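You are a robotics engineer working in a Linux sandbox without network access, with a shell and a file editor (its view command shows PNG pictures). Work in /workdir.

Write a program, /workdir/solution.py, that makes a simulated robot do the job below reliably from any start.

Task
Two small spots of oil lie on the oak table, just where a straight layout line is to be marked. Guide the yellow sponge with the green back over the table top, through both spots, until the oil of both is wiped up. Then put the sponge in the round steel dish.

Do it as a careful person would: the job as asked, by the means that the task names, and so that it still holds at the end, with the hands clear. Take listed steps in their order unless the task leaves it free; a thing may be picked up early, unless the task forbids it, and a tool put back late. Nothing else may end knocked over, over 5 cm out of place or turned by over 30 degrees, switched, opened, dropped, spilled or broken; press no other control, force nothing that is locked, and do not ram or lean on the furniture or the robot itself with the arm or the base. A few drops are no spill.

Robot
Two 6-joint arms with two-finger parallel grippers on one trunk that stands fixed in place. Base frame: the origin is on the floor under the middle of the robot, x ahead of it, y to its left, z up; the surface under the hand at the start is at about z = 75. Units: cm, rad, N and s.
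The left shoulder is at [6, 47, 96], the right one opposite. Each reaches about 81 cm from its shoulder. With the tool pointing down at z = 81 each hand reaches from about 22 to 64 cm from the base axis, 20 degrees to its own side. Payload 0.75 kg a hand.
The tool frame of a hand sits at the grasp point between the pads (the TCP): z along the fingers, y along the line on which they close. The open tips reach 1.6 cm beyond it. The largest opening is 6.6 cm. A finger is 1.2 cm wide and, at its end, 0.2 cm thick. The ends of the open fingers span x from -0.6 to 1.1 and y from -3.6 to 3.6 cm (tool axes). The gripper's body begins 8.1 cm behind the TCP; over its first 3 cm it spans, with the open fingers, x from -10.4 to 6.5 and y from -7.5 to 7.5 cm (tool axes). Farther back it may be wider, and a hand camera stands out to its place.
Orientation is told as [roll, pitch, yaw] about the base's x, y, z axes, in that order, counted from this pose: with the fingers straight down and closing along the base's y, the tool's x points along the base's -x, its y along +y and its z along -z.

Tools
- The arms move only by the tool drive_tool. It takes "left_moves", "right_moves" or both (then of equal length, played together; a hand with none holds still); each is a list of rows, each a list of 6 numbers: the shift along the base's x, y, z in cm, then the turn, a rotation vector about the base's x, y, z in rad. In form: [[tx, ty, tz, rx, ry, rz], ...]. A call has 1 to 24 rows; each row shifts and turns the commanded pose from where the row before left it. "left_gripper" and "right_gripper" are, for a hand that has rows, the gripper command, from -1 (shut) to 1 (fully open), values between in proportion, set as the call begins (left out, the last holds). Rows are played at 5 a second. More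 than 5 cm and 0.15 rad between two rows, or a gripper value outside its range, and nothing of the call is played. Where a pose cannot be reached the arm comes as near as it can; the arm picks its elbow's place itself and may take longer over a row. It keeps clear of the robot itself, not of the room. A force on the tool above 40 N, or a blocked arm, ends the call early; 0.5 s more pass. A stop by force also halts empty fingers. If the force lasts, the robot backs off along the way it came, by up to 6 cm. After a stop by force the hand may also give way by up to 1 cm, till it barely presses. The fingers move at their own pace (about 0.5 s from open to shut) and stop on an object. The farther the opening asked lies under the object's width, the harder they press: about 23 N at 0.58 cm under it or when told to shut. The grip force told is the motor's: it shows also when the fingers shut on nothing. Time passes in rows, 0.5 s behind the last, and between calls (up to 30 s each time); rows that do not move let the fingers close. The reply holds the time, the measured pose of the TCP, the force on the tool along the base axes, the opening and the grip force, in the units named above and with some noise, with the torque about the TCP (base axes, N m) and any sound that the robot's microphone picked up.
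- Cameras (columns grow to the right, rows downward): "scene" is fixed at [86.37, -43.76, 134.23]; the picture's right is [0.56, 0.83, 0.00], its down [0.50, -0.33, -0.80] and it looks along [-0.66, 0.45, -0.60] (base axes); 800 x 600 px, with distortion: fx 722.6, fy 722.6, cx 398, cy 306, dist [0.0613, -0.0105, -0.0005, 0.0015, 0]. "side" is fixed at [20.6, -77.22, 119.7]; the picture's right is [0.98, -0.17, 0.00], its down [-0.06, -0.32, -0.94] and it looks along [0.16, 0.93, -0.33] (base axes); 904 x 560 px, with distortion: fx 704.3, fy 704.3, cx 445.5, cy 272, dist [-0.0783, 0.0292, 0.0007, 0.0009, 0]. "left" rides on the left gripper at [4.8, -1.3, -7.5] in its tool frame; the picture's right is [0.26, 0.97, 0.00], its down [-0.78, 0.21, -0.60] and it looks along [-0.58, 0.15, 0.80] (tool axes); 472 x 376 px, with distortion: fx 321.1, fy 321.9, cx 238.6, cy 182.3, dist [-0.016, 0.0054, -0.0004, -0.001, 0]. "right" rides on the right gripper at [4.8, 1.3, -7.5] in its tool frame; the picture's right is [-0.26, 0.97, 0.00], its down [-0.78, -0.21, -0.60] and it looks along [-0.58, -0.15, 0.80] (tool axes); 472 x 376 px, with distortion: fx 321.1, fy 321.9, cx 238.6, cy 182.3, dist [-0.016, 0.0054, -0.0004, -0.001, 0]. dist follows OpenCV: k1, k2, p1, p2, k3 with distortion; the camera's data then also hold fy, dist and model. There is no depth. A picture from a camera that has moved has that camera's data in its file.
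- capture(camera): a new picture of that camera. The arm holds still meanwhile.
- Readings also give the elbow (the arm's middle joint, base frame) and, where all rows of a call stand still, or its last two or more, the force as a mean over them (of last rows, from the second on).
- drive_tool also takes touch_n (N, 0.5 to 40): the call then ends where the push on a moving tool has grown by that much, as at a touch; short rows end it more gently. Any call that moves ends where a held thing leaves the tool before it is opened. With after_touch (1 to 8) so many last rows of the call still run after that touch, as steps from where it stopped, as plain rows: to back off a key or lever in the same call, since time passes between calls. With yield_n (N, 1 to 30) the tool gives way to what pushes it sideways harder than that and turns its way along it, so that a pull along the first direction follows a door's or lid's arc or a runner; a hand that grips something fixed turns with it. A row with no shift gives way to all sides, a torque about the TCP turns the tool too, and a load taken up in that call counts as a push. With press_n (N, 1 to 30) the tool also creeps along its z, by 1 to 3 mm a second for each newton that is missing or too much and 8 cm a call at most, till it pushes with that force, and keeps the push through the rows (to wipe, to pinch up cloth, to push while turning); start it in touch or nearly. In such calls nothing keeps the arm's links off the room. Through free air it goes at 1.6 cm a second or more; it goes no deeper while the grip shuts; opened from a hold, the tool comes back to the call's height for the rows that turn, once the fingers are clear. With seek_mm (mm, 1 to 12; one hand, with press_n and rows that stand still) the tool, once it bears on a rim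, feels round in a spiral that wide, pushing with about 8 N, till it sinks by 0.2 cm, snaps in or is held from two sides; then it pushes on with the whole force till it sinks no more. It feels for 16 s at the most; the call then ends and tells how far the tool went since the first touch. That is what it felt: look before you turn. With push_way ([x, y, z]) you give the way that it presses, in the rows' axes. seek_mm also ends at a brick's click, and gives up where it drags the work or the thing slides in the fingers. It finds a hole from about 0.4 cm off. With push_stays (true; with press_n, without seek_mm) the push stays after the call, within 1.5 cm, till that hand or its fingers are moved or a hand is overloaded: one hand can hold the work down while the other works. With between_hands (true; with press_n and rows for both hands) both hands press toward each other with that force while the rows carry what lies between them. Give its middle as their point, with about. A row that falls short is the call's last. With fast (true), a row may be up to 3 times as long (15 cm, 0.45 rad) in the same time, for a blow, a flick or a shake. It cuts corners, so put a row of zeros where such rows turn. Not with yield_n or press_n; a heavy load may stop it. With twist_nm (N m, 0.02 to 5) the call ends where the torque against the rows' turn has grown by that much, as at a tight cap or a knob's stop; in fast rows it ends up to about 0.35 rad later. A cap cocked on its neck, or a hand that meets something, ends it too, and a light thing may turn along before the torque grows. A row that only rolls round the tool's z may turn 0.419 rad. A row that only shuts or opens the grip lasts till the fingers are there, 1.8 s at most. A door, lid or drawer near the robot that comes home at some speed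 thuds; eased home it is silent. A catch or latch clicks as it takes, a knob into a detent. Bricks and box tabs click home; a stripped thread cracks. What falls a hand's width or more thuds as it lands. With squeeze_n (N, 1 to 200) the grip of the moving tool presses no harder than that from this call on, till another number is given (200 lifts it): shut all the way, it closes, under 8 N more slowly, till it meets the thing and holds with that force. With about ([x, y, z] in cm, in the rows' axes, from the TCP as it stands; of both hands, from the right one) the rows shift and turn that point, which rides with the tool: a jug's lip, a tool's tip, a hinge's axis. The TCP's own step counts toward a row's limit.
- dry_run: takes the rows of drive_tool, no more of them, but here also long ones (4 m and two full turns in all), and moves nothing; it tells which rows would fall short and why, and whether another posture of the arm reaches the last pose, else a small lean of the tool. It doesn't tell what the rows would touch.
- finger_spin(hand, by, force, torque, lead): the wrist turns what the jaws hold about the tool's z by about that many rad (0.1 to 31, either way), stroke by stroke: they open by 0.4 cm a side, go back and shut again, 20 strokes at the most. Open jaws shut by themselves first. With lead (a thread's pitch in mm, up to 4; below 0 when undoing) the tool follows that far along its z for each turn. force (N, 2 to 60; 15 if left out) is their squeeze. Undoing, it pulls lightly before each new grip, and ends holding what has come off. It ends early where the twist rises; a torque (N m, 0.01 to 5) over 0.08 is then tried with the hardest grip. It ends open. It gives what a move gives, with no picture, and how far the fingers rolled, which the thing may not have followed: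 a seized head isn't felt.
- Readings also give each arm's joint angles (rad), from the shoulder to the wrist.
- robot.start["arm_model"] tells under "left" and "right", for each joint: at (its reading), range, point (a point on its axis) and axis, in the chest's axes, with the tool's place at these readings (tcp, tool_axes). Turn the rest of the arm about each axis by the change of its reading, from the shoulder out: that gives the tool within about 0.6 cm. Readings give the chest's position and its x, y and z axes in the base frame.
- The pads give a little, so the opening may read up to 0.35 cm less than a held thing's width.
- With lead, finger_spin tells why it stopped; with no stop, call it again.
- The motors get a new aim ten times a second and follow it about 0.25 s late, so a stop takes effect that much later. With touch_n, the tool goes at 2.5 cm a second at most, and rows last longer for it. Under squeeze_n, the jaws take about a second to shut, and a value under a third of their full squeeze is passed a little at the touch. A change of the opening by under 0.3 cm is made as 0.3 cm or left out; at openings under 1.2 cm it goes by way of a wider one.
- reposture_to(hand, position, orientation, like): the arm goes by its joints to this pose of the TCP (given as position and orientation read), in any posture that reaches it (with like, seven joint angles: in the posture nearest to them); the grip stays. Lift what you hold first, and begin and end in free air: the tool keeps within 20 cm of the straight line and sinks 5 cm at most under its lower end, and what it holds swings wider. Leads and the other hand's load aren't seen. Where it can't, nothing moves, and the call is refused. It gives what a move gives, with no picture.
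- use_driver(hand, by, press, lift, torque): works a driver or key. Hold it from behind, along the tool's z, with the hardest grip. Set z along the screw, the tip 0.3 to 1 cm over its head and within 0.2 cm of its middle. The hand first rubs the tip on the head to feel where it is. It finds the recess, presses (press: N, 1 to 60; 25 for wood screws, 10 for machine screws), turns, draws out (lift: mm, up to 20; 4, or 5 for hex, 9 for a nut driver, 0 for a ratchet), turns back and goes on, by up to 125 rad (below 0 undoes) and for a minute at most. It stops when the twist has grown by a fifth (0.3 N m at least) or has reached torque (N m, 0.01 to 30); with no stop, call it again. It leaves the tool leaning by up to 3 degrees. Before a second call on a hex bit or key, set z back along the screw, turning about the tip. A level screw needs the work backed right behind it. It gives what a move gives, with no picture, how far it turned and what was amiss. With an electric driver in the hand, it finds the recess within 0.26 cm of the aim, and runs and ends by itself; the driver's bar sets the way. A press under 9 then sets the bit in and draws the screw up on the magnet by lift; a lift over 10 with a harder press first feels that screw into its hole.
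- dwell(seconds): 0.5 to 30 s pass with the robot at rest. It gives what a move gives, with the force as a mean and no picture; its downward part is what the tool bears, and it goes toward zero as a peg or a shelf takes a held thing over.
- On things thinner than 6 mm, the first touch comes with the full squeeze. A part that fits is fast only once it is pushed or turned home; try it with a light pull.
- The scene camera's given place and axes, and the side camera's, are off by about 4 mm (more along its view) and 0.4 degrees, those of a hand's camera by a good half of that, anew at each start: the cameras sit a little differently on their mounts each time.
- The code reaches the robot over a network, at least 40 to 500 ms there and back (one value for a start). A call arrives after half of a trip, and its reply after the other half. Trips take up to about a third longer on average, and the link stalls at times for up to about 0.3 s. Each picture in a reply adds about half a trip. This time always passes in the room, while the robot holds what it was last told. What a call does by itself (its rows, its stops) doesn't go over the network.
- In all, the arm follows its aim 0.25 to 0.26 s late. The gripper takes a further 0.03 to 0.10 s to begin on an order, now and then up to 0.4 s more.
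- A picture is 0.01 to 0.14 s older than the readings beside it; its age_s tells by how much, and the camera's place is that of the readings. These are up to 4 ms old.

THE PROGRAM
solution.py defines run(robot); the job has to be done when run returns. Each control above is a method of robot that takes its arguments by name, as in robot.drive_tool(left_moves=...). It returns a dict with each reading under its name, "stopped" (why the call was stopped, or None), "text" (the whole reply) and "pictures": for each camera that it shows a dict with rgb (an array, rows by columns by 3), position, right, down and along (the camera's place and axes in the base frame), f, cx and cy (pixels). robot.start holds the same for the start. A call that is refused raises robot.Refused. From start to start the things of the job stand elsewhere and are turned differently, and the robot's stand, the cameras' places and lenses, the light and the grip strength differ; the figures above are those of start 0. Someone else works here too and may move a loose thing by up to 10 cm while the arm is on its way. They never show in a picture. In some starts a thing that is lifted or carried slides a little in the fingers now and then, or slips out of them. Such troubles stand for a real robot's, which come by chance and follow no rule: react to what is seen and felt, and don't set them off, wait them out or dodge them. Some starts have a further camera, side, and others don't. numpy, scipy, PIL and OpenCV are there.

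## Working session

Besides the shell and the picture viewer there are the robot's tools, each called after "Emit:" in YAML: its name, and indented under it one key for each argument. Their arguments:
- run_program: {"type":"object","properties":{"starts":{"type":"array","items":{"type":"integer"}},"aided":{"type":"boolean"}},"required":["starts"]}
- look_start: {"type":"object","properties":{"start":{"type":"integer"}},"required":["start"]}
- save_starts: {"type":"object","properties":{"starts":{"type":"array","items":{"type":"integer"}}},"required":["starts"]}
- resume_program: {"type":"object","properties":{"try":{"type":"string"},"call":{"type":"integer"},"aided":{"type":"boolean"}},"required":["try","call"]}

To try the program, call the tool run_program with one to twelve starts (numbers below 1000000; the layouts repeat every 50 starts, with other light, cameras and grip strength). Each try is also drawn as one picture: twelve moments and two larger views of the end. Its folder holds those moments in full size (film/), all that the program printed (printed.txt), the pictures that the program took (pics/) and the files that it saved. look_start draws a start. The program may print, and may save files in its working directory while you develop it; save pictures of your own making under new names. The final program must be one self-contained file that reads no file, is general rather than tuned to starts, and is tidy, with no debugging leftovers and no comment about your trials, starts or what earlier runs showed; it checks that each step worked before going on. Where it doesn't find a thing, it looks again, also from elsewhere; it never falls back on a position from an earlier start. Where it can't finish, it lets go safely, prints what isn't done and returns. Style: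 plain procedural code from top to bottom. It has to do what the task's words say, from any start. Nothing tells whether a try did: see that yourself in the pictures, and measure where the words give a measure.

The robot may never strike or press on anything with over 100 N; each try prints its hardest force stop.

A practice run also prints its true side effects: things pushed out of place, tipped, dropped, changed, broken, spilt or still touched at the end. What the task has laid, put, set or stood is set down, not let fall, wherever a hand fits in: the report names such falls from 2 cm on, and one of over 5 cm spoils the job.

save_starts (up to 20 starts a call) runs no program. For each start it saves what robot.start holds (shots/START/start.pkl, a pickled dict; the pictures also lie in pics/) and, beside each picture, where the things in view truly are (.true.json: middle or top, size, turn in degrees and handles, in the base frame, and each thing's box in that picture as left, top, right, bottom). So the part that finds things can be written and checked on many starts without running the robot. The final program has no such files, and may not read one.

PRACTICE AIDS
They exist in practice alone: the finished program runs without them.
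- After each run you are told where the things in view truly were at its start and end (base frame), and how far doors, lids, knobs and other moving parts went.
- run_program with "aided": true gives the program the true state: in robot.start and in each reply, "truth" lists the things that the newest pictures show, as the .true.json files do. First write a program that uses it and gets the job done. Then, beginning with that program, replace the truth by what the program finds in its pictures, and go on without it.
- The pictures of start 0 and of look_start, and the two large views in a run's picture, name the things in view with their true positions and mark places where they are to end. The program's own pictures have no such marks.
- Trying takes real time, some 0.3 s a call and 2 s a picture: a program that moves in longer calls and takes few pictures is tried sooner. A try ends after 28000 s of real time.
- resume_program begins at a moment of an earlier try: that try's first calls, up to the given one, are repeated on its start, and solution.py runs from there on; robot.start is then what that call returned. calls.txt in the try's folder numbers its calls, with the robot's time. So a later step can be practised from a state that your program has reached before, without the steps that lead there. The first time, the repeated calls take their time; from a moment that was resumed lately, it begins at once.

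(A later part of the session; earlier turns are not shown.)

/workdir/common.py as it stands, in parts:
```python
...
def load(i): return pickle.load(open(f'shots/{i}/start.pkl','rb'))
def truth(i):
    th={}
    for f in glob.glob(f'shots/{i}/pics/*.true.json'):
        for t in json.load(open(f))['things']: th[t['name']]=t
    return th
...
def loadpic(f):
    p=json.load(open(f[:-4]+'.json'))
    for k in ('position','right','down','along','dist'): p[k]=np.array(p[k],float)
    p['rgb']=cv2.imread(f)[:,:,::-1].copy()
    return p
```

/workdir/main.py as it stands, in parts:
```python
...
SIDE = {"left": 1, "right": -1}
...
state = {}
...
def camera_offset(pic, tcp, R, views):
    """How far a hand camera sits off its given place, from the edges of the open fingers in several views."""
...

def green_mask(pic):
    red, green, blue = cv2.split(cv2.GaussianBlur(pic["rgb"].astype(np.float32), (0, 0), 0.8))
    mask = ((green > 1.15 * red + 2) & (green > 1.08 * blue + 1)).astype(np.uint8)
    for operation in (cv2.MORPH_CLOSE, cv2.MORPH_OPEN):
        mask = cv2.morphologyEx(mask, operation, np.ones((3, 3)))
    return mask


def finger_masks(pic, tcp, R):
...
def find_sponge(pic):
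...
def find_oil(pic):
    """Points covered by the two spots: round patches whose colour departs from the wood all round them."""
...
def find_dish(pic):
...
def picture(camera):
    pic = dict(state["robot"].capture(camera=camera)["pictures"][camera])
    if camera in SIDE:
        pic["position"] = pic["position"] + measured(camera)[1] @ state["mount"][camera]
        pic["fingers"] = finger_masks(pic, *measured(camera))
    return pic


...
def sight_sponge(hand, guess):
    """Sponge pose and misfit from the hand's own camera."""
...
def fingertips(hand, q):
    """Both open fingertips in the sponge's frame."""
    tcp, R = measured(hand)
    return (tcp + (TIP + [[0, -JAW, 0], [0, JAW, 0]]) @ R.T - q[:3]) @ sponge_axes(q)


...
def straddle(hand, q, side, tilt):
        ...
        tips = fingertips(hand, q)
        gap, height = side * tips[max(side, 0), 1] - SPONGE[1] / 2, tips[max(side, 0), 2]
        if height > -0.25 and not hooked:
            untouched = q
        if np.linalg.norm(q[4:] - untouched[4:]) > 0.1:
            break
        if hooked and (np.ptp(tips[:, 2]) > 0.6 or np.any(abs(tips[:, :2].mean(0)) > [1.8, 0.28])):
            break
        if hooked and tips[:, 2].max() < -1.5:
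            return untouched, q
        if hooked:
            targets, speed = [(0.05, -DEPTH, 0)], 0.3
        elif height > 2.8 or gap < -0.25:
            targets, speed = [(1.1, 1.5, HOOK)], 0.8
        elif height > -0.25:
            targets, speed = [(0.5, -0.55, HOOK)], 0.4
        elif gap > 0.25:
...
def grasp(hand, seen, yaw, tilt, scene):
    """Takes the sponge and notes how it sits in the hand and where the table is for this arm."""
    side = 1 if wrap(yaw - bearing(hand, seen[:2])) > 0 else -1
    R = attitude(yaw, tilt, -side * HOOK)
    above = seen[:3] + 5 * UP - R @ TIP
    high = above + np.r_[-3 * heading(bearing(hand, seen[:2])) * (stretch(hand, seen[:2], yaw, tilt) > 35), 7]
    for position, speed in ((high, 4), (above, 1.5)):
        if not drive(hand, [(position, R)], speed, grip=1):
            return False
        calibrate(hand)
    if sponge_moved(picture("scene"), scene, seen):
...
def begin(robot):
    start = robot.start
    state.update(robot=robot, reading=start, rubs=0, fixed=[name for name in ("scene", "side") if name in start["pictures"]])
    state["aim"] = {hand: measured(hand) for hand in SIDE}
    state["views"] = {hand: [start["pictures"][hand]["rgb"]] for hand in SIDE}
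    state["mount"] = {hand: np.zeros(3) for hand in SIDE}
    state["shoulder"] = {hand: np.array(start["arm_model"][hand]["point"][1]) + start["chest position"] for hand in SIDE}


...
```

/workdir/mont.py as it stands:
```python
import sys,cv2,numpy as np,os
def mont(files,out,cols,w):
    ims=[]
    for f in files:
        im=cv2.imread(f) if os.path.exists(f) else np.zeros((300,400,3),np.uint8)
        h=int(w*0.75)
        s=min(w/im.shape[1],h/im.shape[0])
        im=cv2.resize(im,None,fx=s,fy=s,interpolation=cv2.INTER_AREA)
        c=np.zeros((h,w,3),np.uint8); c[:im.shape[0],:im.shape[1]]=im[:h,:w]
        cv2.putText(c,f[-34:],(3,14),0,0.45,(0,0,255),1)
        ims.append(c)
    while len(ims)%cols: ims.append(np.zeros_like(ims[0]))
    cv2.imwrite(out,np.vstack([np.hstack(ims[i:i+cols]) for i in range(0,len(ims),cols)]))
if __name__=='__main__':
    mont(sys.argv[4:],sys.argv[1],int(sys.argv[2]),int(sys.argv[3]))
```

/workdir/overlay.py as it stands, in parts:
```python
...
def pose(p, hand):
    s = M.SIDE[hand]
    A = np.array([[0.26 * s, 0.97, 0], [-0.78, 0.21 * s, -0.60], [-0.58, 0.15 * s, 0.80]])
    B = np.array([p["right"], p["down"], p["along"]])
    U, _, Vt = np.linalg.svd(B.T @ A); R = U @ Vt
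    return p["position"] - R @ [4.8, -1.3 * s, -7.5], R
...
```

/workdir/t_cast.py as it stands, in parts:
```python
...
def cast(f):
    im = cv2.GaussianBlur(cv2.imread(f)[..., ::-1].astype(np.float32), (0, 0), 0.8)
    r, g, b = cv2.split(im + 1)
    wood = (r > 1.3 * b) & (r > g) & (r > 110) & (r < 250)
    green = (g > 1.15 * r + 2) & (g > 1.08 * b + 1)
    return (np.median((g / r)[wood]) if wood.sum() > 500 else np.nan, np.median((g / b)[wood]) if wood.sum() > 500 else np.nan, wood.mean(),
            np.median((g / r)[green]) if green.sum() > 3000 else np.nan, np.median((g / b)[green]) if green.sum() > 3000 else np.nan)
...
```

```bash
cd /workdir && python - <<'EOF'
s = open("main.py").read()
def rep(a, b):
    global s
    assert s.count(a) == 1, a
    s = s.replace(a, b)
rep('''def green_mask(pic):
    red, green, blue = cv2.split(cv2.GaussianBlur(pic["rgb"].astype(np.float32), (0, 0), 0.8))
    mask = ((green > 1.15 * red + 2) & (green > 1.08 * blue + 1)).astype(np.uint8)
''', '''def white_balance(views):
    """Gains for red, green and blue that give the wood its usual colour, whatever the camera's cast."""
    red, green, blue = np.float32([view[::4, ::4] for view in views]).reshape(-1, 3).T + 1
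    wood = (red > 1.4 * blue) & (red < 3 * blue) & (red > 90) & (red < 245) & (abs(green / red - 0.77) < 0.15)
    if wood.sum() < 100:
        return np.ones(3)
    return np.array([np.median((green / red)[wood]) / 0.79, 1, np.median((green / blue)[wood]) / 1.5])


def green_mask(pic):
    red, green, blue = cv2.split(cv2.GaussianBlur(np.float32(pic["rgb"] * pic["balance"]), (0, 0), 0.8))
    mask = ((green > 1.09 * red + 2) & (green > 1.06 * blue + 1)).astype(np.uint8)
''')
rep('''    pic = dict(state["robot"].capture(camera=camera)["pictures"][camera])
''', '''    pic = dict(state["robot"].capture(camera=camera)["pictures"][camera], balance=white_balance(state["views"][camera]))
''')
rep('''{hand: [start["pictures"][hand]["rgb"]] for hand in SIDE}''', '''{camera: [pic["rgb"]] for camera, pic in start["pictures"].items()}''')
rep("if hooked and tips[:, 2].max() < -1.5:", "if hooked and tips[:, 2].mean() < -1.42:")
open("main.py", "w").write(s)
EOF
cat t_start.py
cat > t_refit.py <<'EOF'
"""old against new mask: fits along every logged approach"""
import sys, glob, pickle, numpy as np
from common import loadpic
import main as M, main_v7 as O
from overlay import pose
from multiprocessing import Pool
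def one(job):
    run, hand = job
    fs = sorted(glob.glob(f"{run}/pics/*_{hand}.png"))
    if len(fs) < 6: return []
    views = [loadpic(f)["rgb"] for f in fs[:4]]
    p0 = loadpic(fs[0]); mount = M.camera_offset(p0, *pose(p0, hand), views); bal = M.white_balance(views); out = []
    for f in fs[4:32]:
        p = loadpic(f); tcp, R = pose(p, hand)
        if tcp[2] > 90: continue
        p["position"] = p["position"] + R @ mount; p["fingers"] = M.finger_masks(p, tcp, R); p["balance"] = bal
        al = np.cross(R[:, 1], M.UP); row = []
        for X in (O, M):
            X.picture = lambda c: p; X.measured = lambda h: (tcp, R)
            q, m = X.sight_sponge(hand, np.r_[tcp[:2], 78.4, np.arctan2(al[1], al[0]), 0, 0]); row.append((q, m, X.fingertips(hand, q)))
        out.append((f, bal, row))
    return out
if __name__ == "__main__":
    runs = [r for r in sorted(glob.glob("runs/0*")) if r[5:8] in ("034", "036", "040", "041")]
    with Pool(2) as P: res = sum(P.map(one, [(r, c) for r in runs for c in ("left", "right")], 1), [])
    pickle.dump(res, open("refit.pkl", "wb"))
EOF
time python t_refit.py; python - <<'EOF'
import pickle, numpy as np
np.set_printoptions(precision=2, suppress=True, linewidth=200)
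res = pickle.load(open("/workdir/refit.pkl", "rb"))
b = np.array([r[1] for r in res]); print(len(res), "balance", b.min(0), b.max(0))
mo, mn = np.array([[r[2][0][1], r[2][1][1]] for r in res]).T
print("good old", (mo < .17).sum(), "new", (mn < .17).sum(), "lost", ((mo < .17) & (mn >= .17)).sum(), "won", ((mo >= .17) & (mn < .17)).sum())
both = (mo < .17) & (mn < .17); print("median misfit", np.median(mo[both]), np.median(mn[both]))
d = np.array([r[2][1][2] - r[2][0][2] for r in res]); print("tips diff median", np.median(d[both], 0), "p95", np.percentile(abs(d[both]), 95, 0))
lo, ln = np.array([[np.linalg.norm(r[2][k][0][4:]) for k in (0, 1)] for r in res]).T
print("lean>0.12 old", (lo[both] > .12).sum(), "new", (ln[both] > .12).sum())
for i in np.argsort(-abs(d).max((1, 2)) * both)[:14]:
    f, _, (o, n) = res[i]; print(f[5:].replace("/pics", ""), o[0][2:3], np.degrees(o[0][4:]), "%.2f" % o[1], "->", n[0][2:3], np.degrees(n[0][4:]), "%.2f" % n[1])
print("lost:", [(res[i][0][5:].replace("/pics", ""), round(mo[i], 2), round(mn[i], 2)) for i in np.nonzero((mo < .17) & (mn >= .17))[0]])
EOF
```

```text
import sys, glob, json, pickle, numpy as np
import main as M
np.set_printoptions(precision=1, suppress=True, linewidth=200)
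errs = []
for d in sorted(glob.glob("shots/2???")):
    start = pickle.load(open(d + "/start.pkl", "rb")); pic = start["pictures"]["scene"]
    pic = {k: np.asarray(v) if isinstance(v, list) else v for k, v in pic.items()}
    truth = {}
    for f in glob.glob(d + "/pics/*.true.json"):
        t = json.load(open(f)); t = t if isinstance(t, list) else t.get("things", t)
        for x in t: truth[x["name"]] = x
    dish = M.find_dish(pic); M.state["dish"] = np.zeros(2) if dish is None else dish
    q, oil = M.find_sponge(pic), M.find_oil(pic)
    td = [v for k, v in truth.items() if "dish" in k][0]; td = np.array(td.get("centre", td.get("top")))
    ed = np.inf if dish is None else np.linalg.norm(dish - td[:2])
    es = np.inf if q is None else np.linalg.norm(q[:2] - truth["sponge"]["centre"][:2])
    size = None if oil is None else np.ptp(oil, axis=0)
    errs.append((ed, es))
    if ed > 1.5 or es > 1.5 or oil is None or not (3 < size[0] < 6 and 12 < size[1] < 15.5):
        print(d, pic["position"], "dish %.1f sponge %.1f" % (ed, es), size)
print(len(errs), np.percentile(errs, [50, 90], axis=0))
print([(d[6:], pickle.load(open(d + "/start.pkl", "rb"))["pictures"]["scene"]["position"]) for d in sorted(glob.glob("shots/2???")) if pickle.load(open(d + "/start.pkl", "rb"))["pictures"]["scene"]["position"][0] < 60])
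print(start["arm_model"]["right"]["range"])
941 balance [0.9  1.   0.93] [1.08 1.   1.1 ]
good old 717 new 717 lost 0 won 0
median misfit 0.022122437183413793 0.01971763218173665
tips diff median [[ 0.01 -0.   -0.01]
 [ 0.01 -0.   -0.01]] p95 [[0.11 0.03 0.06]
 [0.13 0.03 0.04]]
lean>0.12 old 13 new 9
041_start51092/134_right.png [78.31] [  6.9  -18.42] 0.02 -> [79.97] [-7.29  6.41] 0.07
041_start2034/102_right.png [77.51] [  3.17 -14.47] 0.03 -> [78.28] [-0.3  -1.61] 0.02
041_start2034/127_right.png [77.59] [  1.28 -12.69] 0.03 -> [78.31] [-0.46 -1.66] 0.02
041_start2034/068_right.png [77.71] [ 1.62 -9.12] 0.03 -> [78.25] [-0.33 -1.73] 0.03
041_start2034/073_right.png [78.96] [2.94 5.63] 0.01 -> [78.32] [-1.85  0.77] 0.15
041_start2034/085_right.png [77.69] [-5.1  -4.01] 0.08 -> [78.01] [-0.49 -1.71] 0.04
041_start2034/105_right.png [78.96] [4.08 3.44] 0.02 -> [78.37] [-0.66 -0.43] 0.07
041_start2034/130_right.png [78.9] [3.86 3.54] 0.01 -> [78.34] [-0.89 -0.3 ] 0.12
036_start45/179_right.png [77.9] [-2.53 -1.96] 0.01 -> [77.84] [-0.44  0.31] 0.01
036_start45/153_right.png [77.81] [-0.38  0.35] 0.01 -> [77.91] [-2.21 -1.85] 0.01
036_start45/149_right.png [77.81] [-0.46  0.43] 0.01 -> [77.92] [-2.3  -1.77] 0.01
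041_start2034/083_right.png [79.37] [5.8  6.32] 0.08 -> [78.03] [-0.52 -1.41] 0.06
041_start51092/123_right.png [79.82] [ 0.54 -1.69] 0.01 -> [79.41] [-4.04 -2.62] 0.05
041_start2034/107_right.png [78.8] [3.01 1.83] 0.01 -> [78.36] [-0.53 -0.62] 0.09
lost: []
real	1m8.963s
user	2m13.733s
sys	0m1.390s
```

```bash
cd /workdir && cat > t_fixed.py <<'EOF'
import glob, json, pickle, numpy as np
from common import loadpic
import main as M, main_v7 as O
np.set_printoptions(precision=2, suppress=True, linewidth=200)
def both(pic, dish):
    pic["balance"] = M.white_balance([pic["rgb"]]); M.state["dish"] = O.state["dish"] = dish
    return O.find_sponge(pic), M.find_sponge(pic)
errs = {"scene": [], "side": []}
for d in sorted(glob.glob("shots/2???")):
    start = pickle.load(open(d + "/start.pkl", "rb")); truth = {}
    for f in glob.glob(d + "/pics/*.true.json"):
        for x in json.load(open(f))["things"]: truth[x["name"]] = x
    td = [v for k, v in truth.items() if "dish" in k][0]; td = np.array(td.get("centre", td.get("top")))[:2]
    for cam in errs:
        if cam in start["pictures"]:
            pic = {k: np.asarray(v) if isinstance(v, list) else v for k, v in start["pictures"][cam].items()}
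            e = [np.inf if q is None else np.linalg.norm(q[:2] - truth["sponge"]["centre"][:2]) for q in both(pic, td)]
            errs[cam].append(e)
            if not abs(np.nan_to_num(e[0], posinf=99) - np.nan_to_num(e[1], posinf=99)) < 0.4: print(d, cam, e)
for cam, e in errs.items():
    e = np.array(e); print(cam, len(e), "found", np.isfinite(e).sum(0), "median", np.median(e, 0))
n = 0
for r in sorted(glob.glob("runs/0[34]*")):
    if r[5:8] not in ("034", "036", "040", "041"): continue
    pic = loadpic(sorted(glob.glob(r + "/pics/*_scene.png"))[-1]); dish = M.find_dish(pic)
    if dish is None: continue
    o, q = both(pic, dish); n += 1
    if o is None or q is None or np.linalg.norm(o[:2] - q[:2]) > 0.25: print(r, o, q)
print(n)
EOF
python t_fixed.py 2>&1 | tail -30
```

```text
shots/2020 side [inf, np.float64(0.4026176397417455)]
scene 60 found [60 60] median [0.64 0.64]
side 60 found [59 60] median [0.48 0.47]
32
```

```bash
cd /workdir && cp main.py main_v8.py && (sed 's/side = 1 if wrap(yaw - bearing(hand, seen\[:2\])) > 0 else -1/side = -1 if wrap(yaw - bearing(hand, seen[:2])) > 0 else 1/' main.py; cat dev.py) > solution.py && diff <(cat main.py dev.py) solution.py
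```

```text
556c556
<     side = 1 if wrap(yaw - bearing(hand, seen[:2])) > 0 else -1
---
>     side = -1 if wrap(yaw - bearing(hand, seen[:2])) > 0 else 1
```

Emit:
run_program:
  starts: [2034,59457,57394]
  aided: true

```text
start 2034: the program ran to its end; ended at 588 s after 329 calls; force stops 0; side effects: none; picture: runs/042_start2034/film.png
truly, at the start (base frame, cm): sponge middle [36.7, 17.1, 76.6]; parts dish top [50.6, -15.0, 76.4], turned -95.0 degrees; hex key middle [49.5, 24.0, 75.2], turned -86.0 degrees; green practice cube middle [49.3, 34.7, 76.8], turned -88.0 degrees; steel parts dish middle [50.6, -15.0, 77.1], turned -95.0 degrees; blue practice cube middle [49.3, 38.5, 76.8], turned -90.0 degrees; cube tray middle [51.2, 38.5, 75.8], turned -90.0 degrees; black practice cube middle [53.1, 38.5, 76.8], turned -89.0 degrees; red practice cube middle [49.3, 42.3, 76.8], turned -92.0 degrees; yellow practice cube middle [53.1, 42.3, 76.8], turned -91.0 degrees
truly, at the end (base frame, cm): sponge middle [51.0, -14.8, 78.0]; parts dish top [50.6, -15.0, 76.4], turned -95.0 degrees; turntable power switch middle [30.2, -65.0, 82.3], turned to 0.0 degrees (shut 0.0, open 60.0); red practice cube middle [49.3, 42.3, 76.8], turned -92.0 degrees; blue practice cube middle [49.3, 38.5, 76.8], turned -90.0 degrees; green practice cube middle [49.3, 34.7, 76.8], turned -88.0 degrees; turntable mode switch middle [30.2, -70.5, 82.3], turned to 0.0 degrees (shut 0.0, open 60.0); yellow practice cube middle [53.1, 42.3, 76.8], turned -91.0 degrees; cube tray middle [51.2, 38.5, 75.8], turned -90.0 degrees; black practice cube middle [53.1, 38.5, 76.8], turned -89.0 degrees; thumb screw middle [52.5, 49.8, 76.4], turned -90.0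 degrees; thumb screw middle [52.5, 53.4, 76.4], turned -90.0 degrees; thumb screw middle [52.5, 57.0, 76.4], turned -90.0 degrees; hex key middle [49.5, 24.0, 75.2], turned -86.0 degrees; yellow box stop release knob middle [68.5, 39.7, 87.4], turned to -0.0 degrees (shut 0.0, open 40.0); turntable disc middle [44.5, -76.0, 82.2], turned to 0.0 degrees (shut 0.0, open 360.0)
truly, parts that move: yellow box stop release knob turns from 0 (shut) to 40 (open) degrees: -0 at the start, -0 to -0 on the way, -0 at the end; yellow box stop button slides from 0 (shut) to 5 (open) mm: -0 at the start, -0 to -0 on the way, -0 at the end; turntable power switch turns from 0 (shut) to 60 (open) degrees: 0 at the start, 0 to 0 on the way, 0 at the end; turntable mode switch turns from 0 (shut) to 60 (open) degrees: 0 at the start, 0 to 0 on the way, 0 at the end; turntable disc turns from 0 (shut) to 360 (open) degrees: 0 at the start, 0 to 0 on the way, 0 at the end
Done.
sponge [36.8 17.6 78.2] left y0.8 t0.00 s43 STOP(38s stopped in row 2 (left hand): the held t w3.8) oh4.2 grasp [-0.2 -0.7] slide6.4 LETGO True | sponge [30.7  5.5 78.2] right y2.1 t0.40 s54 grasp FAILED LETGO True | sponge [30.7  5.5 78.2] right y2.1 t0.40 s54 grasp FAILED LETGO True | sponge [30.6  5.5 78.2] right y2.1 t0.40 s54 grasp FAILED LETGO True | sponge [30.1  5.1 78.2] right y2.2 t0.40 s54 grasp FAILED LETGO True | sponge [30.   5.1 78.2] right y2.2 t0.40 s54 grasp FAILED LETGO True | sponge [29.8  4.9 78.2] right y2.2 t0.40 s53 grasp FAILED LETGO True | sponge [29.4  4.8 78.2] right y2.2 t0.40 s53 grasp FAILED LETGO True | sponge [28.8  4.2 78.2] right y2.2 t0.40 s52 grasp FAILED slide6.6 STOP(375s stopped in row 2 (right hand): the held  w3.0) STOP(376s stopped in row 1 (right hand): the held  w3.8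) slide5.4 LETGO True | sponge [28.7  4.  78.2] right y2.2 t0.40 s52 grasp FAILED LETGO True | sponge [28.2  3.7 78.2] right y2.2 t0.40 s52 STOP(474s stopped in row 2 (right hand): the held  w3.5) oh4.4 grasp [ 0.1 -0.5] oh3.9 oil0 oh3.9 oil0 film0.010 oh3.8 slide4.9 LETGO True | sponge [ 50.9 -14.3  79.6] flat

start 59457: the program ran to its end; ended at 191 s after 118 calls; force stops 0; side effects: none; picture: runs/042_start59457/film.png
truly, at the start (base frame, cm): sponge middle [45.0, 3.8, 76.6]; parts dish top [51.5, -23.3, 76.4], turned 92.0 degrees; hex key middle [49.5, 19.0, 75.2], turned -86.0 degrees; steel parts dish middle [51.5, -23.3, 77.1], turned 92.0 degrees; green practice cube middle [49.3, 29.7, 76.8], turned -88.0 degrees; turntable power switch middle [30.2, -70.0, 82.3], turned to 0.0 degrees (shut 0.0, open 60.0); blue practice cube middle [49.3, 33.5, 76.8], turned -90.0 degrees; cube tray middle [51.2, 33.5, 75.8], turned -90.0 degrees; black practice cube middle [53.1, 33.5, 76.8], turned -89.0 degrees; turntable mode switch middle [30.2, -75.5, 82.3], turned to 0.0 degrees (shut 0.0, open 60.0); red practice cube middle [49.3, 37.3, 76.8], turned -92.0 degrees; yellow practice cube middle [53.1, 37.3, 76.8], turned -91.0 degrees
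truly, at the end (base frame, cm): sponge middle [51.4, -22.4, 78.0]; parts dish top [51.5, -23.3, 76.4], turned 92.0 degrees; red practice cube middle [49.3, 37.3, 76.8], turned -92.0 degrees; turntable power switch middle [30.2, -70.0, 82.3], turned to 0.0 degrees (shut 0.0, open 60.0); blue practice cube middle [49.3, 33.5, 76.8], turned -90.0 degrees; thumb screw middle [52.5, 44.8, 76.4], turned -90.0 degrees; green practice cube middle [49.3, 29.7, 76.8], turned -88.0 degrees; yellow practice cube middle [53.1, 37.3, 76.8], turned -91.0 degrees; thumb screw middle [52.5, 48.4, 76.4], turned -90.0 degrees; thumb screw middle [52.5, 52.0, 76.4], turned -90.0 degrees; cube tray middle [51.2, 33.5, 75.8], turned -90.0 degrees; black practice cube middle [53.1, 33.5, 76.8], turned -89.0 degrees; turntable mode switch middle [30.2, -75.5, 82.3], turned to 0.0 degrees (shut 0.0, open 60.0); steel parts dish middle [51.5, -23.3, 77.1], turned 92.0 degrees; hex key middle [49.5, 19.0, 75.2], turned -86.0 degrees; yellow box stop release knob middle [68.5, 34.7, 87.4], turned to -0.0 degrees (shut 0.0, open 40.0)
truly, parts that move: turntable power switch turns from 0 (shut) to 60 (open) degrees: 0 at the start, 0 to 0 on the way, 0 at the end; turntable mode switch turns from 0 (shut) to 60 (open) degrees: 0 at the start, 0 to 0 on the way, 0 at the end; yellow box stop release knob turns from 0 (shut) to 40 (open) degrees: -0 at the start, -0 to -0 on the way, -0 at the end; turntable disc turns from 0 (shut) to 360 (open) degrees: 0 at the start, 0 to 0 on the way, 0 at the end; yellow box stop button slides from 0 (shut) to 5 (open) mm: -0 at the start, -0 to -0 on the way, -0 at the end
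Done.
sponge [44.2  4.2 78.2] left y-1.1 t0.35 s51 STOP(26s stopped in row 2 (left hand): the held t w3.7) oh7.2 grasp [ 0.9 -0.8] slide6.5 LETGO True | sponge [31.  -0.3 78.2] right y2.0 t0.40 s49 STOP(76s stopped in row 3 (right hand): the held  w3.8) oh4.0 grasp [0.9 0. ] oh3.8 oil0 oh3.8 oil0 film0.036 oh3.7 oil0 film0.013 oh3.6 slide5.8 LETGO True | sponge [ 50.8 -22.1  79.6] flat

start 57394: the program ran to its end; ended at 155 s after 127 calls; force stops 0; side effects: sponge was laid on the spill, not wiped over it; picture: runs/042_start57394/film.png
truly, at the start (base frame, cm): sponge middle [45.6, 5.6, 76.6]; parts dish top [52.0, -15.0, 76.4], turned -90.0 degrees; hex key middle [49.5, 19.0, 75.2], turned -86.0 degrees; steel parts dish middle [52.0, -15.0, 77.1], turned -90.0 degrees; green practice cube middle [49.3, 29.7, 76.8], turned -88.0 degrees; blue practice cube middle [49.3, 33.5, 76.8], turned -90.0 degrees; cube tray middle [51.2, 33.5, 75.8], turned -90.0 degrees; black practice cube middle [53.1, 33.5, 76.8], turned -89.0 degrees; red practice cube middle [49.3, 37.3, 76.8], turned -92.0 degrees; yellow practice cube middle [53.1, 37.3, 76.8], turned -91.0 degrees; turntable power switch middle [30.2, -70.0, 82.3], turned to 0.0 degrees (shut 0.0, open 60.0)
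truly, at the end (base frame, cm): sponge middle [45.6, 5.6, 76.6]; parts dish top [52.0, -15.0, 76.4], turned -90.0 degrees; red practice cube middle [49.3, 37.3, 76.8], turned -92.0 degrees; turntable power switch middle [30.2, -70.0, 82.3], turned to 0.0 degrees (shut 0.0, open 60.0); blue practice cube middle [49.3, 33.5, 76.8], turned -90.0 degrees; thumb screw middle [52.5, 44.8, 76.4], turned -90.0 degrees; green practice cube middle [49.3, 29.7, 76.8], turned -88.0 degrees; thumb screw middle [52.5, 48.4, 76.4], turned -90.0 degrees; yellow practice cube middle [53.1, 37.3, 76.8], turned -91.0 degrees; thumb screw middle [52.5, 52.0, 76.4], turned -90.0 degrees; cube tray middle [51.2, 33.5, 75.8], turned -90.0 degrees; black practice cube middle [53.1, 33.5, 76.8], turned -89.0 degrees; turntable mode switch middle [30.2, -75.5, 82.3], turned to 0.0 degrees (shut 0.0, open 60.0); hex key middle [49.5, 19.0, 75.2], turned -86.0 degrees; yellow box stop release knob middle [68.5, 34.7, 87.4], turned to -0.0 degrees (shut 0.0, open 40.0); turntable speed switch middle [30.2, -81.0, 82.3], turned to 0.0 degrees (shut 0.0, open 60.0)
truly, parts that move: turntable power switch turns from 0 (shut) to 60 (open) degrees: 0 at the start, 0 to 0 on the way, 0 at the end; yellow box stop release knob turns from 0 (shut) to 40 (open) degrees: -0 at the start, -0 to -0 on the way, -0 at the end; turntable mode switch turns from 0 (shut) to 60 (open) degrees: 0 at the start, 0 to 0 on the way, 0 at the end; turntable speed switch turns from 0 (shut) to 60 (open) degrees: 0 at the start, 0 to 0 on the way, 0 at the end
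Not done: the sponge is not in the dish and the oil is not all wiped up.
sponge [45.7  6.6 78.2] left y-2.0 t0.00 s57 grasp FAILED LETGO True | sponge [45.7  6.6 78.2] left y-2.0 t0.00 s57 grasp FAILED LETGO True | sponge [45.7  6.6 78.2] left y-2.0 t0.00 s57 grasp FAILED LETGO True | sponge [45.7  6.6 78.2] left y-2.0 t0.00 s57 grasp FAILED LETGO True | sponge [45.7  6.6 78.2] left y-2.0 t0.00 s57 grasp FAILED LETGO True | sponge [45.7  6.6 78.2] left y-2.0 t0.00 s57 grasp FAILED LETGO True | sponge [45.7  6.6 78.2] left y-2.0 t0.00 s57 grasp FAILED LETGO True | sponge [45.7  6.6 78.2] left y-2.0 t0.00 s57 grasp FAILED LETGO True | sponge [45.7  6.6 78.2] left y-2.0 t0.00 s57 grasp FAILED LETGO True | sponge [45.7  6.6 78.2] left y-2.0 t0.00 s57 grasp FAILED LETGO True | sponge [45.7  6.6 78.2] left y-2.0 t0.00 s57 grasp FAILED LETGO True | sponge [45.7  6.6 78.2] left y-2.0 t0.00 s57 grasp FAILED LETGO True | sponge [45.7  6.6 78.2]
```

```bash
cd /workdir && cat main.py dev.py > solution.py; awk '/GRASP True/{n++} n>=1' runs/042_start2034/log.txt | sed -n 27,46p | cut -c1-150; echo ...; sed -n 8,14p runs/042_start57394/log.txt | cut -c1-150
```

```text
right y2.1 t0.40 s54
   r t 81.2 p [30.   2.4 91.5] err [ 0.1 -0.3 -0.3] F [-16.3, -23.5, -4.4] w 6.6 0.1
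mount right [-0.03, 0.17, -0.29]
   r t 84.7 p [31.3  5.  84.5] err [ 0.1 -0.4 -0.3] F [-17.5, -26.3, 0.4] w 6.6 0.1
mount right [-0.02, 0.2, -0.26]
   sight [30.7  5.1 78. ] [122.9  -0.4  -1.8] misfit 0.01 tips [-0.3 -3.2  4. ] [-0.1  3.1  5.9]
   r t 89.2 p [31.8  5.9 81.8] err [-0.  -0.5 -0.3] F [-16.6, -25.8, 2.8] w 6.6 0.1
   sight [30.7  5.1 78. ] [122.9  -0.3  -1.8] misfit 0.01 tips [ 0.4 -4.2  1.4] [0.4 2.2 3.1]
   r t 92.6 p [31.4  5.7 79.2] err [ 0.  -0.4 -0.9] F [11.1, 14.8, 0.6] w 6.6 0.0
   sight [30.6  5.  78. ] [123.2   0.2  -1.3] misfit 0.02 tips [ 0.4 -3.9 -1.1] [0.5 2.5 0.4]
   r t 95.5 p [30.3  4.9 78.1] err [-0.3 -0.7 -2.2] F [17.9, 27.3, -5.1] w 6.6 0.1
   sight [29.   4.5 78.8] [120.9  14.3 -23. ] misfit 0.09 tips [-0.1 -2.3 -4.6] [-0.1  2.7 -0.3]
GRASP False 
grasp FAILED
   r t 98.2 p [30.3  4.9 78.2] err [-0.3 -0.7 -2.1] F [15.5, 22.5, -4.0] w 6.6 0.0
   sight [29.   4.4 78.8] [120.7  14.6 -23. ] misfit 0.09 tips [-0.1 -2.3 -4.6] [-0.   2.7 -0.3]
   r t 101.7 p [30.3  4.9 82.3] err [-0.3 -0.7 -2.8] F [-3.0, -3.0, -8.4] w 6.6 0.0
   sight [30.6  5.1 78. ] [123.7  -0.2  -1.9] misfit 0.01 tips [ 0.2 -2.4  1.9] [0.2 3.9 3.7]
LETGO True |
   r t 104.8 p [29.7  3.7 90.8] err [-0.1 -0.  -2.2] F [15.8, 25.8, -0.1] w 6.6 0.0
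...
sponge [45.7  6.6 78.2]
left y-2.0 t0.00 s57
   l t 10.4 p [43.7  9.  92.5] err [-0.1  0.6  0.7] F [-15.9, 14.1, -2.5] w 6.6 0.0
mount left [-0.03, 0.1, 0.2]
   l t 11.7 p [43.8  8.8 91.2] err [-2.1  2.6  6.5] F [-7.4, 6.9, 2.6] w 6.6 0.0
GRASP False 
grasp FAILED
```

Emit:
save_starts:
  starts: [3000,3001,3002,3003,3004,3005,3006,3007,3008,3009,3010,3011,3012,3013,3014,3015,3016,3017,3018,3019]

```text
shots/3000: start.pkl, pics/000_scene.true.json, pics/000_right.true.json, pics/000_left.true.json, pics/000_side.true.json
shots/3001: start.pkl, pics/000_scene.true.json, pics/000_right.true.json, pics/000_left.true.json, pics/000_side.true.json
shots/3002: start.pkl, pics/000_scene.true.json, pics/000_right.true.json, pics/000_left.true.json, pics/000_side.true.json
shots/3003: start.pkl, pics/000_scene.true.json, pics/000_right.true.json, pics/000_left.true.json, pics/000_side.true.json
shots/3004: start.pkl, pics/000_scene.true.json, pics/000_right.true.json, pics/000_left.true.json, pics/000_side.true.json
shots/3005: start.pkl, pics/000_scene.true.json, pics/000_right.true.json, pics/000_left.true.json, pics/000_side.true.json
shots/3006: start.pkl, pics/000_scene.true.json, pics/000_right.true.json, pics/000_left.true.json, pics/000_side.true.json
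shots/3007: start.pkl, pics/000_scene.true.json, pics/000_right.true.json, pics/000_left.true.json, pics/000_side.true.json
shots/3008: start.pkl, pics/000_scene.true.json, pics/000_right.true.json, pics/000_left.true.json, pics/000_side.true.json
shots/3009: start.pkl, pics/000_scene.true.json, pics/000_right.true.json, pics/000_left.true.json, pics/000_side.true.json
shots/3010: start.pkl, pics/000_scene.true.json, pics/000_right.true.json, pics/000_left.true.json, pics/000_side.true.json
shots/3011: start.pkl, pics/000_scene.true.json, pics/000_right.true.json, pics/000_left.true.json, pics/000_side.true.json
shots/3012: start.pkl, pics/000_scene.true.json, pics/000_right.true.json, pics/000_left.true.json, pics/000_side.true.json
shots/3013: start.pkl, pics/000_scene.true.json, pics/000_right.true.json, pics/000_left.true.json, pics/000_side.true.json
shots/3014: start.pkl, pics/000_scene.true.json, pics/000_right.true.json, pics/000_left.true.json, pics/000_side.true.json
shots/3015: start.pkl, pics/000_scene.true.json, pics/000_right.true.json, pics/000_left.true.json, pics/000_side.true.json
shots/3016: start.pkl, pics/000_scene.true.json, pics/000_right.true.json, pics/000_left.true.json, pics/000_side.true.json
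shots/3017: start.pkl, pics/000_scene.true.json, pics/000_right.true.json, pics/000_left.true.json, pics/000_side.true.json
shots/3018: start.pkl, pics/000_scene.true.json, pics/000_right.true.json, pics/000_left.true.json, pics/000_side.true.json
shots/3019: start.pkl, pics/000_scene.true.json, pics/000_right.true.json, pics/000_left.true.json, pics/000_side.true.json
```

Emit:
save_starts:
  starts: [3020,3021,3022,3023,3024,3025,3026,3027,3028,3029,3030,3031,3032,3033,3034,3035,3036,3037,3038,3039]

```text
shots/3020: start.pkl, pics/000_scene.true.json, pics/000_right.true.json, pics/000_left.true.json, pics/000_side.true.json
shots/3021: start.pkl, pics/000_scene.true.json, pics/000_right.true.json, pics/000_left.true.json, pics/000_side.true.json
shots/3022: start.pkl, pics/000_scene.true.json, pics/000_right.true.json, pics/000_left.true.json, pics/000_side.true.json
shots/3023: start.pkl, pics/000_scene.true.json, pics/000_right.true.json, pics/000_left.true.json, pics/000_side.true.json
shots/3024: start.pkl, pics/000_scene.true.json, pics/000_right.true.json, pics/000_left.true.json, pics/000_side.true.json
shots/3025: start.pkl, pics/000_scene.true.json, pics/000_right.true.json, pics/000_left.true.json, pics/000_side.true.json
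shots/3026: start.pkl, pics/000_scene.true.json, pics/000_right.true.json, pics/000_left.true.json, pics/000_side.true.json
shots/3027: start.pkl, pics/000_scene.true.json, pics/000_right.true.json, pics/000_left.true.json, pics/000_side.true.json
shots/3028: start.pkl, pics/000_scene.true.json, pics/000_right.true.json, pics/000_left.true.json, pics/000_side.true.json
shots/3029: start.pkl, pics/000_scene.true.json, pics/000_right.true.json, pics/000_left.true.json, pics/000_side.true.json
shots/3030: start.pkl, pics/000_scene.true.json, pics/000_right.true.json, pics/000_left.true.json, pics/000_side.true.json
shots/3031: start.pkl, pics/000_scene.true.json, pics/000_right.true.json, pics/000_left.true.json, pics/000_side.true.json
shots/3032: start.pkl, pics/000_scene.true.json, pics/000_right.true.json, pics/000_left.true.json, pics/000_side.true.json
shots/3033: start.pkl, pics/000_scene.true.json, pics/000_right.true.json, pics/000_left.true.json, pics/000_side.true.json
shots/3034: start.pkl, pics/000_scene.true.json, pics/000_right.true.json, pics/000_left.true.json, pics/000_side.true.json
shots/3035: start.pkl, pics/000_scene.true.json, pics/000_right.true.json, pics/000_left.true.json, pics/000_side.true.json
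shots/3036: start.pkl, pics/000_scene.true.json, pics/000_right.true.json, pics/000_left.true.json, pics/000_side.true.json
shots/3037: start.pkl, pics/000_scene.true.json, pics/000_right.true.json, pics/000_left.true.json, pics/000_side.true.json
shots/3038: start.pkl, pics/000_scene.true.json, pics/000_right.true.json, pics/000_left.true.json, pics/000_side.true.json
shots/3039: start.pkl, pics/000_scene.true.json, pics/000_right.true.json, pics/000_left.true.json, pics/000_side.true.json
```

Emit:
save_starts:
  starts: [3040,3041,3042,3043,3044,3045,3046,3047,3048,3049,3050,3051,3052,3053,3054,3055,3056,3057,3058,3059]

```text
shots/3040: start.pkl, pics/000_scene.true.json, pics/000_right.true.json, pics/000_left.true.json, pics/000_side.true.json
shots/3041: start.pkl, pics/000_scene.true.json, pics/000_right.true.json, pics/000_left.true.json, pics/000_side.true.json
shots/3042: start.pkl, pics/000_scene.true.json, pics/000_right.true.json, pics/000_left.true.json, pics/000_side.true.json
shots/3043: start.pkl, pics/000_scene.true.json, pics/000_right.true.json, pics/000_left.true.json, pics/000_side.true.json
shots/3044: start.pkl, pics/000_scene.true.json, pics/000_right.true.json, pics/000_left.true.json, pics/000_side.true.json
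shots/3045: start.pkl, pics/000_scene.true.json, pics/000_right.true.json, pics/000_left.true.json, pics/000_side.true.json
shots/3046: start.pkl, pics/000_scene.true.json, pics/000_right.true.json, pics/000_left.true.json, pics/000_side.true.json
shots/3047: start.pkl, pics/000_scene.true.json, pics/000_right.true.json, pics/000_left.true.json, pics/000_side.true.json
shots/3048: start.pkl, pics/000_scene.true.json, pics/000_right.true.json, pics/000_left.true.json, pics/000_side.true.json
shots/3049: start.pkl, pics/000_scene.true.json, pics/000_right.true.json, pics/000_left.true.json, pics/000_side.true.json
shots/3050: start.pkl, pics/000_scene.true.json, pics/000_right.true.json, pics/000_left.true.json, pics/000_side.true.json
shots/3051: start.pkl, pics/000_scene.true.json, pics/000_right.true.json, pics/000_left.true.json, pics/000_side.true.json
shots/3052: start.pkl, pics/000_scene.true.json, pics/000_right.true.json, pics/000_left.true.json, pics/000_side.true.json
shots/3053: start.pkl, pics/000_scene.true.json, pics/000_right.true.json, pics/000_left.true.json, pics/000_side.true.json
shots/3054: start.pkl, pics/000_scene.true.json, pics/000_right.true.json, pics/000_left.true.json, pics/000_side.true.json
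shots/3055: start.pkl, pics/000_scene.true.json, pics/000_right.true.json, pics/000_left.true.json, pics/000_side.true.json
shots/3056: start.pkl, pics/000_scene.true.json, pics/000_right.true.json, pics/000_left.true.json, pics/000_side.true.json
shots/3057: start.pkl, pics/000_scene.true.json, pics/000_right.true.json, pics/000_left.true.json, pics/000_side.true.json
shots/3058: start.pkl, pics/000_scene.true.json, pics/000_right.true.json, pics/000_left.true.json, pics/000_side.true.json
shots/3059: start.pkl, pics/000_scene.true.json, pics/000_right.true.json, pics/000_left.true.json, pics/000_side.true.json
```

Emit:
save_starts:
  starts: [3060,3061,3062,3063,3064,3065,3066,3067,3068,3069,3070,3071,3072,3073,3074,3075,3076,3077,3078,3079]

```text
shots/3060: start.pkl, pics/000_scene.true.json, pics/000_right.true.json, pics/000_left.true.json, pics/000_side.true.json
shots/3061: start.pkl, pics/000_scene.true.json, pics/000_right.true.json, pics/000_left.true.json, pics/000_side.true.json
shots/3062: start.pkl, pics/000_scene.true.json, pics/000_right.true.json, pics/000_left.true.json, pics/000_side.true.json
shots/3063: start.pkl, pics/000_scene.true.json, pics/000_right.true.json, pics/000_left.true.json, pics/000_side.true.json
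shots/3064: start.pkl, pics/000_scene.true.json, pics/000_right.true.json, pics/000_left.true.json, pics/000_side.true.json
shots/3065: start.pkl, pics/000_scene.true.json, pics/000_right.true.json, pics/000_left.true.json, pics/000_side.true.json
shots/3066: start.pkl, pics/000_scene.true.json, pics/000_right.true.json, pics/000_left.true.json, pics/000_side.true.json
shots/3067: start.pkl, pics/000_scene.true.json, pics/000_right.true.json, pics/000_left.true.json, pics/000_side.true.json
shots/3068: start.pkl, pics/000_scene.true.json, pics/000_right.true.json, pics/000_left.true.json, pics/000_side.true.json
shots/3069: start.pkl, pics/000_scene.true.json, pics/000_right.true.json, pics/000_left.true.json, pics/000_side.true.json
shots/3070: start.pkl, pics/000_scene.true.json, pics/000_right.true.json, pics/000_left.true.json, pics/000_side.true.json
shots/3071: start.pkl, pics/000_scene.true.json, pics/000_right.true.json, pics/000_left.true.json, pics/000_side.true.json
shots/3072: start.pkl, pics/000_scene.true.json, pics/000_right.true.json, pics/000_left.true.json, pics/000_side.true.json
shots/3073: start.pkl, pics/000_scene.true.json, pics/000_right.true.json, pics/000_left.true.json, pics/000_side.true.json
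shots/3074: start.pkl, pics/000_scene.true.json, pics/000_right.true.json, pics/000_left.true.json, pics/000_side.true.json
shots/3075: start.pkl, pics/000_scene.true.json, pics/000_right.true.json, pics/000_left.true.json, pics/000_side.true.json
shots/3076: start.pkl, pics/000_scene.true.json, pics/000_right.true.json, pics/000_left.true.json, pics/000_side.true.json
shots/3077: start.pkl, pics/000_scene.true.json, pics/000_right.true.json, pics/000_left.true.json, pics/000_side.true.json
shots/3078: start.pkl, pics/000_scene.true.json, pics/000_right.true.json, pics/000_left.true.json, pics/000_side.true.json
shots/3079: start.pkl, pics/000_scene.true.json, pics/000_right.true.json, pics/000_left.true.json, pics/000_side.true.json
```

Emit:
save_starts:
  starts: [3080,3081,3082,3083,3084,3085,3086,3087,3088,3089,3090,3091,3092,3093,3094,3095,3096,3097,3098,3099]

```text
shots/3080: start.pkl, pics/000_scene.true.json, pics/000_right.true.json, pics/000_left.true.json, pics/000_side.true.json
shots/3081: start.pkl, pics/000_scene.true.json, pics/000_right.true.json, pics/000_left.true.json, pics/000_side.true.json
shots/3082: start.pkl, pics/000_scene.true.json, pics/000_right.true.json, pics/000_left.true.json, pics/000_side.true.json
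shots/3083: start.pkl, pics/000_scene.true.json, pics/000_right.true.json, pics/000_left.true.json, pics/000_side.true.json
shots/3084: start.pkl, pics/000_scene.true.json, pics/000_right.true.json, pics/000_left.true.json, pics/000_side.true.json
shots/3085: start.pkl, pics/000_scene.true.json, pics/000_right.true.json, pics/000_left.true.json, pics/000_side.true.json
shots/3086: start.pkl, pics/000_scene.true.json, pics/000_right.true.json, pics/000_left.true.json, pics/000_side.true.json
shots/3087: start.pkl, pics/000_scene.true.json, pics/000_right.true.json, pics/000_left.true.json, pics/000_side.true.json
shots/3088: start.pkl, pics/000_scene.true.json, pics/000_right.true.json, pics/000_left.true.json, pics/000_side.true.json
shots/3089: start.pkl, pics/000_scene.true.json, pics/000_right.true.json, pics/000_left.true.json, pics/000_side.true.json
shots/3090: start.pkl, pics/000_scene.true.json, pics/000_right.true.json, pics/000_left.true.json, pics/000_side.true.json
shots/3091: start.pkl, pics/000_scene.true.json, pics/000_right.true.json, pics/000_left.true.json, pics/000_side.true.json
shots/3092: start.pkl, pics/000_scene.true.json, pics/000_right.true.json, pics/000_left.true.json, pics/000_side.true.json
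shots/3093: start.pkl, pics/000_scene.true.json, pics/000_right.true.json, pics/000_left.true.json, pics/000_side.true.json
shots/3094: start.pkl, pics/000_scene.true.json, pics/000_right.true.json, pics/000_left.true.json, pics/000_side.true.json
shots/3095: start.pkl, pics/000_scene.true.json, pics/000_right.true.json, pics/000_left.true.json, pics/000_side.true.json
shots/3096: start.pkl, pics/000_scene.true.json, pics/000_right.true.json, pics/000_left.true.json, pics/000_side.true.json
shots/3097: start.pkl, pics/000_scene.true.json, pics/000_right.true.json, pics/000_left.true.json, pics/000_side.true.json
shots/3098: start.pkl, pics/000_scene.true.json, pics/000_right.true.json, pics/000_left.true.json, pics/000_side.true.json
shots/3099: start.pkl, pics/000_scene.true.json, pics/000_right.true.json, pics/000_left.true.json, pics/000_side.true.json
```

```bash
cd /workdir && cat > t_screen.py <<'EOF'
import sys, glob, json, pickle, numpy as np, cv2
import main as M
from overlay import pose
from multiprocessing import Pool
np.set_printoptions(precision=2, suppress=True, linewidth=200)
def one(d):
    start = pickle.load(open(d + "/start.pkl", "rb")); truth = {}; out = {"n": int(d[6:])}
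    for f in glob.glob(d + "/pics/*.true.json"):
        for x in json.load(open(f))["things"]: truth[x["name"]] = x
    for cam, pic in start["pictures"].items():
        pic = {k: np.asarray(v) if isinstance(v, list) else v for k, v in pic.items()}
        pic["balance"] = M.white_balance([pic["rgb"]]); im = pic["rgb"].astype(np.float32)
        if cam == "side": continue
        out[cam + " red"], out[cam + " blue"] = pic["balance"][[0, 2]]
        wood = (im[..., 0] > 1.4 * im[..., 2]) & (im[..., 0] > 60)
        out[cam + " bright"] = np.median(im[..., 1][wood]); out[cam + " clip"] = (im[..., 0][wood] > 252).mean()
        g = im[..., 1]; out[cam + " grain"] = np.median(abs(g - cv2.medianBlur(g, 3))[wood] + abs(g - cv2.GaussianBlur(g, (0, 0), 1))[wood])
        a, b = [np.percentile(np.hypot(*np.gradient(cv2.GaussianBlur(g, (0, 0), s))), 99.7) for s in (0.5, 2.0)]; out[cam + " sharp"] = a / b
        if cam in M.SIDE: out[cam + " mount"] = np.linalg.norm(M.camera_offset(pic, *pose(pic, cam), [pic["rgb"]]))
        else:
            dish = M.find_dish(pic); M.state["dish"] = np.zeros(2) if dish is None else dish
            q, oil = M.find_sponge(pic), M.find_oil(pic)
            td = [v for k, v in truth.items() if "dish" in k][0]; td = np.array(td.get("centre", td.get("top")))
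            out["dish err"] = 99 if dish is None else np.linalg.norm(dish - td[:2])
            out["sponge err"] = 99 if q is None else np.linalg.norm(q[:2] - truth["sponge"]["centre"][:2])
            out["oil len"] = 0 if oil is None else np.ptp(oil, axis=0)[1]; out["oil wide"] = 0 if oil is None else np.ptp(oil, axis=0)[0]
    return out
if __name__ == "__main__":
    with Pool(2) as P: res = P.map(one, sorted(glob.glob("shots/[23]???")))
    pickle.dump(res, open("screen.pkl", "wb")); print(len(res))
    for k in res[0]:
        if k != "n":
            s = sorted(res, key=lambda r: r[k]); print("%-13s" % k, *["%d:%.2f" % (r["n"], r[k]) for r in s[:3]], "| %.2f |" % s[len(s) // 2][k], *["%d:%.2f" % (r["n"], r[k]) for r in s[-4:]])
EOF
python t_screen.py
```

```text
160
scene red     3026:0.90 2024:0.92 3059:0.93 | 1.00 | 3002:1.07 3000:1.07 2015:1.08 3092:1.08
scene blue    3098:0.91 2019:0.92 2046:0.92 | 1.00 | 3017:1.08 2017:1.09 2009:1.11 2030:1.13
scene bright  2009:145.00 3058:146.00 3017:148.00 | 173.00 | 3077:199.00 3034:207.00 2030:217.00 3072:217.00
scene clip    2012:0.00 2013:0.00 2015:0.00 | 0.00 | 3029:0.50 3072:0.53 2030:0.69 3034:0.74
scene grain   3072:0.57 3006:0.66 3060:0.69 | 1.62 | 3088:2.55 3040:2.62 3036:2.63 3077:2.64
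scene sharp   3019:1.79 2004:1.91 3006:1.97 | 2.39 | 2006:2.93 3025:2.98 3003:3.12 3062:3.12
dish err      3013:0.05 2032:0.07 3002:0.08 | 0.56 | 3044:1.87 2009:2.06 2025:2.06 3072:99.00
sponge err    2032:0.07 3016:0.10 3002:0.12 | 0.65 | 3019:1.42 2025:1.97 3044:2.22 2009:2.34
oil len       3072:0.00 2036:12.30 3021:12.30 | 12.90 | 3095:13.20 2038:13.20 3023:13.20 3032:13.80
oil wide      3072:0.00 2013:3.75 2026:3.75 | 4.05 | 2021:4.35 2025:4.35 2034:4.35 2005:4.35
right red     3024:0.89 3058:0.93 2010:0.93 | 0.99 | 3002:1.06 3098:1.07 3056:1.11 3062:1.14
right blue    2012:0.82 2034:0.84 3006:0.92 | 1.01 | 3020:1.08 3058:1.08 2043:1.10 2010:1.20
right bright  2004:103.00 3093:139.00 3054:141.00 | 173.00 | 3056:207.00 3049:210.00 3092:211.00 3051:221.00
right clip    2004:0.00 2007:0.00 2011:0.00 | 0.00 | 2245:0.60 3006:0.60 3092:0.64 2045:0.64
right grain   3074:0.62 2036:0.64 2019:0.64 | 1.61 | 3048:2.59 2046:2.61 3022:2.63 3056:2.74
right sharp   3055:1.71 3038:1.76 3058:1.79 | 2.22 | 3067:2.68 3075:2.72 2014:2.72 3005:2.74
right mount   2010:0.03 3088:0.05 3044:0.06 | 0.32 | 3031:0.63 3086:0.65 2023:0.66 3019:0.73
left red      3026:0.93 3078:0.94 3048:0.95 | 1.01 | 3098:1.08 3030:1.08 3097:1.10 2002:1.12
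left blue     2002:0.91 3060:0.93 3098:0.93 | 1.00 | 2043:1.06 3078:1.06 2009:1.07 3004:1.08
left bright   3030:112.00 3014:129.00 3078:129.00 | 173.00 | 2000:212.00 2002:212.00 2022:222.00 3049:227.00
left clip     2003:0.00 2006:0.00 2009:0.00 | 0.00 | 3049:0.62 2024:0.64 2000:0.65 2022:0.66
left grain    3066:0.62 2015:0.63 3051:0.65 | 1.59 | 3021:2.55 2004:2.61 3064:2.66 2014:2.84
left sharp    3023:1.74 2003:1.80 3090:1.80 | 2.14 | 3087:2.49 3036:2.51 2019:2.53 3098:2.59
left mount    3087:0.05 3052:0.05 3014:0.09 | 0.32 | 3044:0.70 3043:0.74 3051:0.74 3069:0.74
```

```bash
cd /workdir && python mont.py view/m.png 4 440 shots/3072/pics/000_scene.png shots/3034/pics/000_scene.png shots/2030/pics/000_scene.png shots/3026/pics/000_scene.png shots/2010/pics/000_right.png shots/2012/pics/000_right.png shots/2004/pics/000_right.png shots/3062/pics/000_right.png
```

```text
(no output)
```

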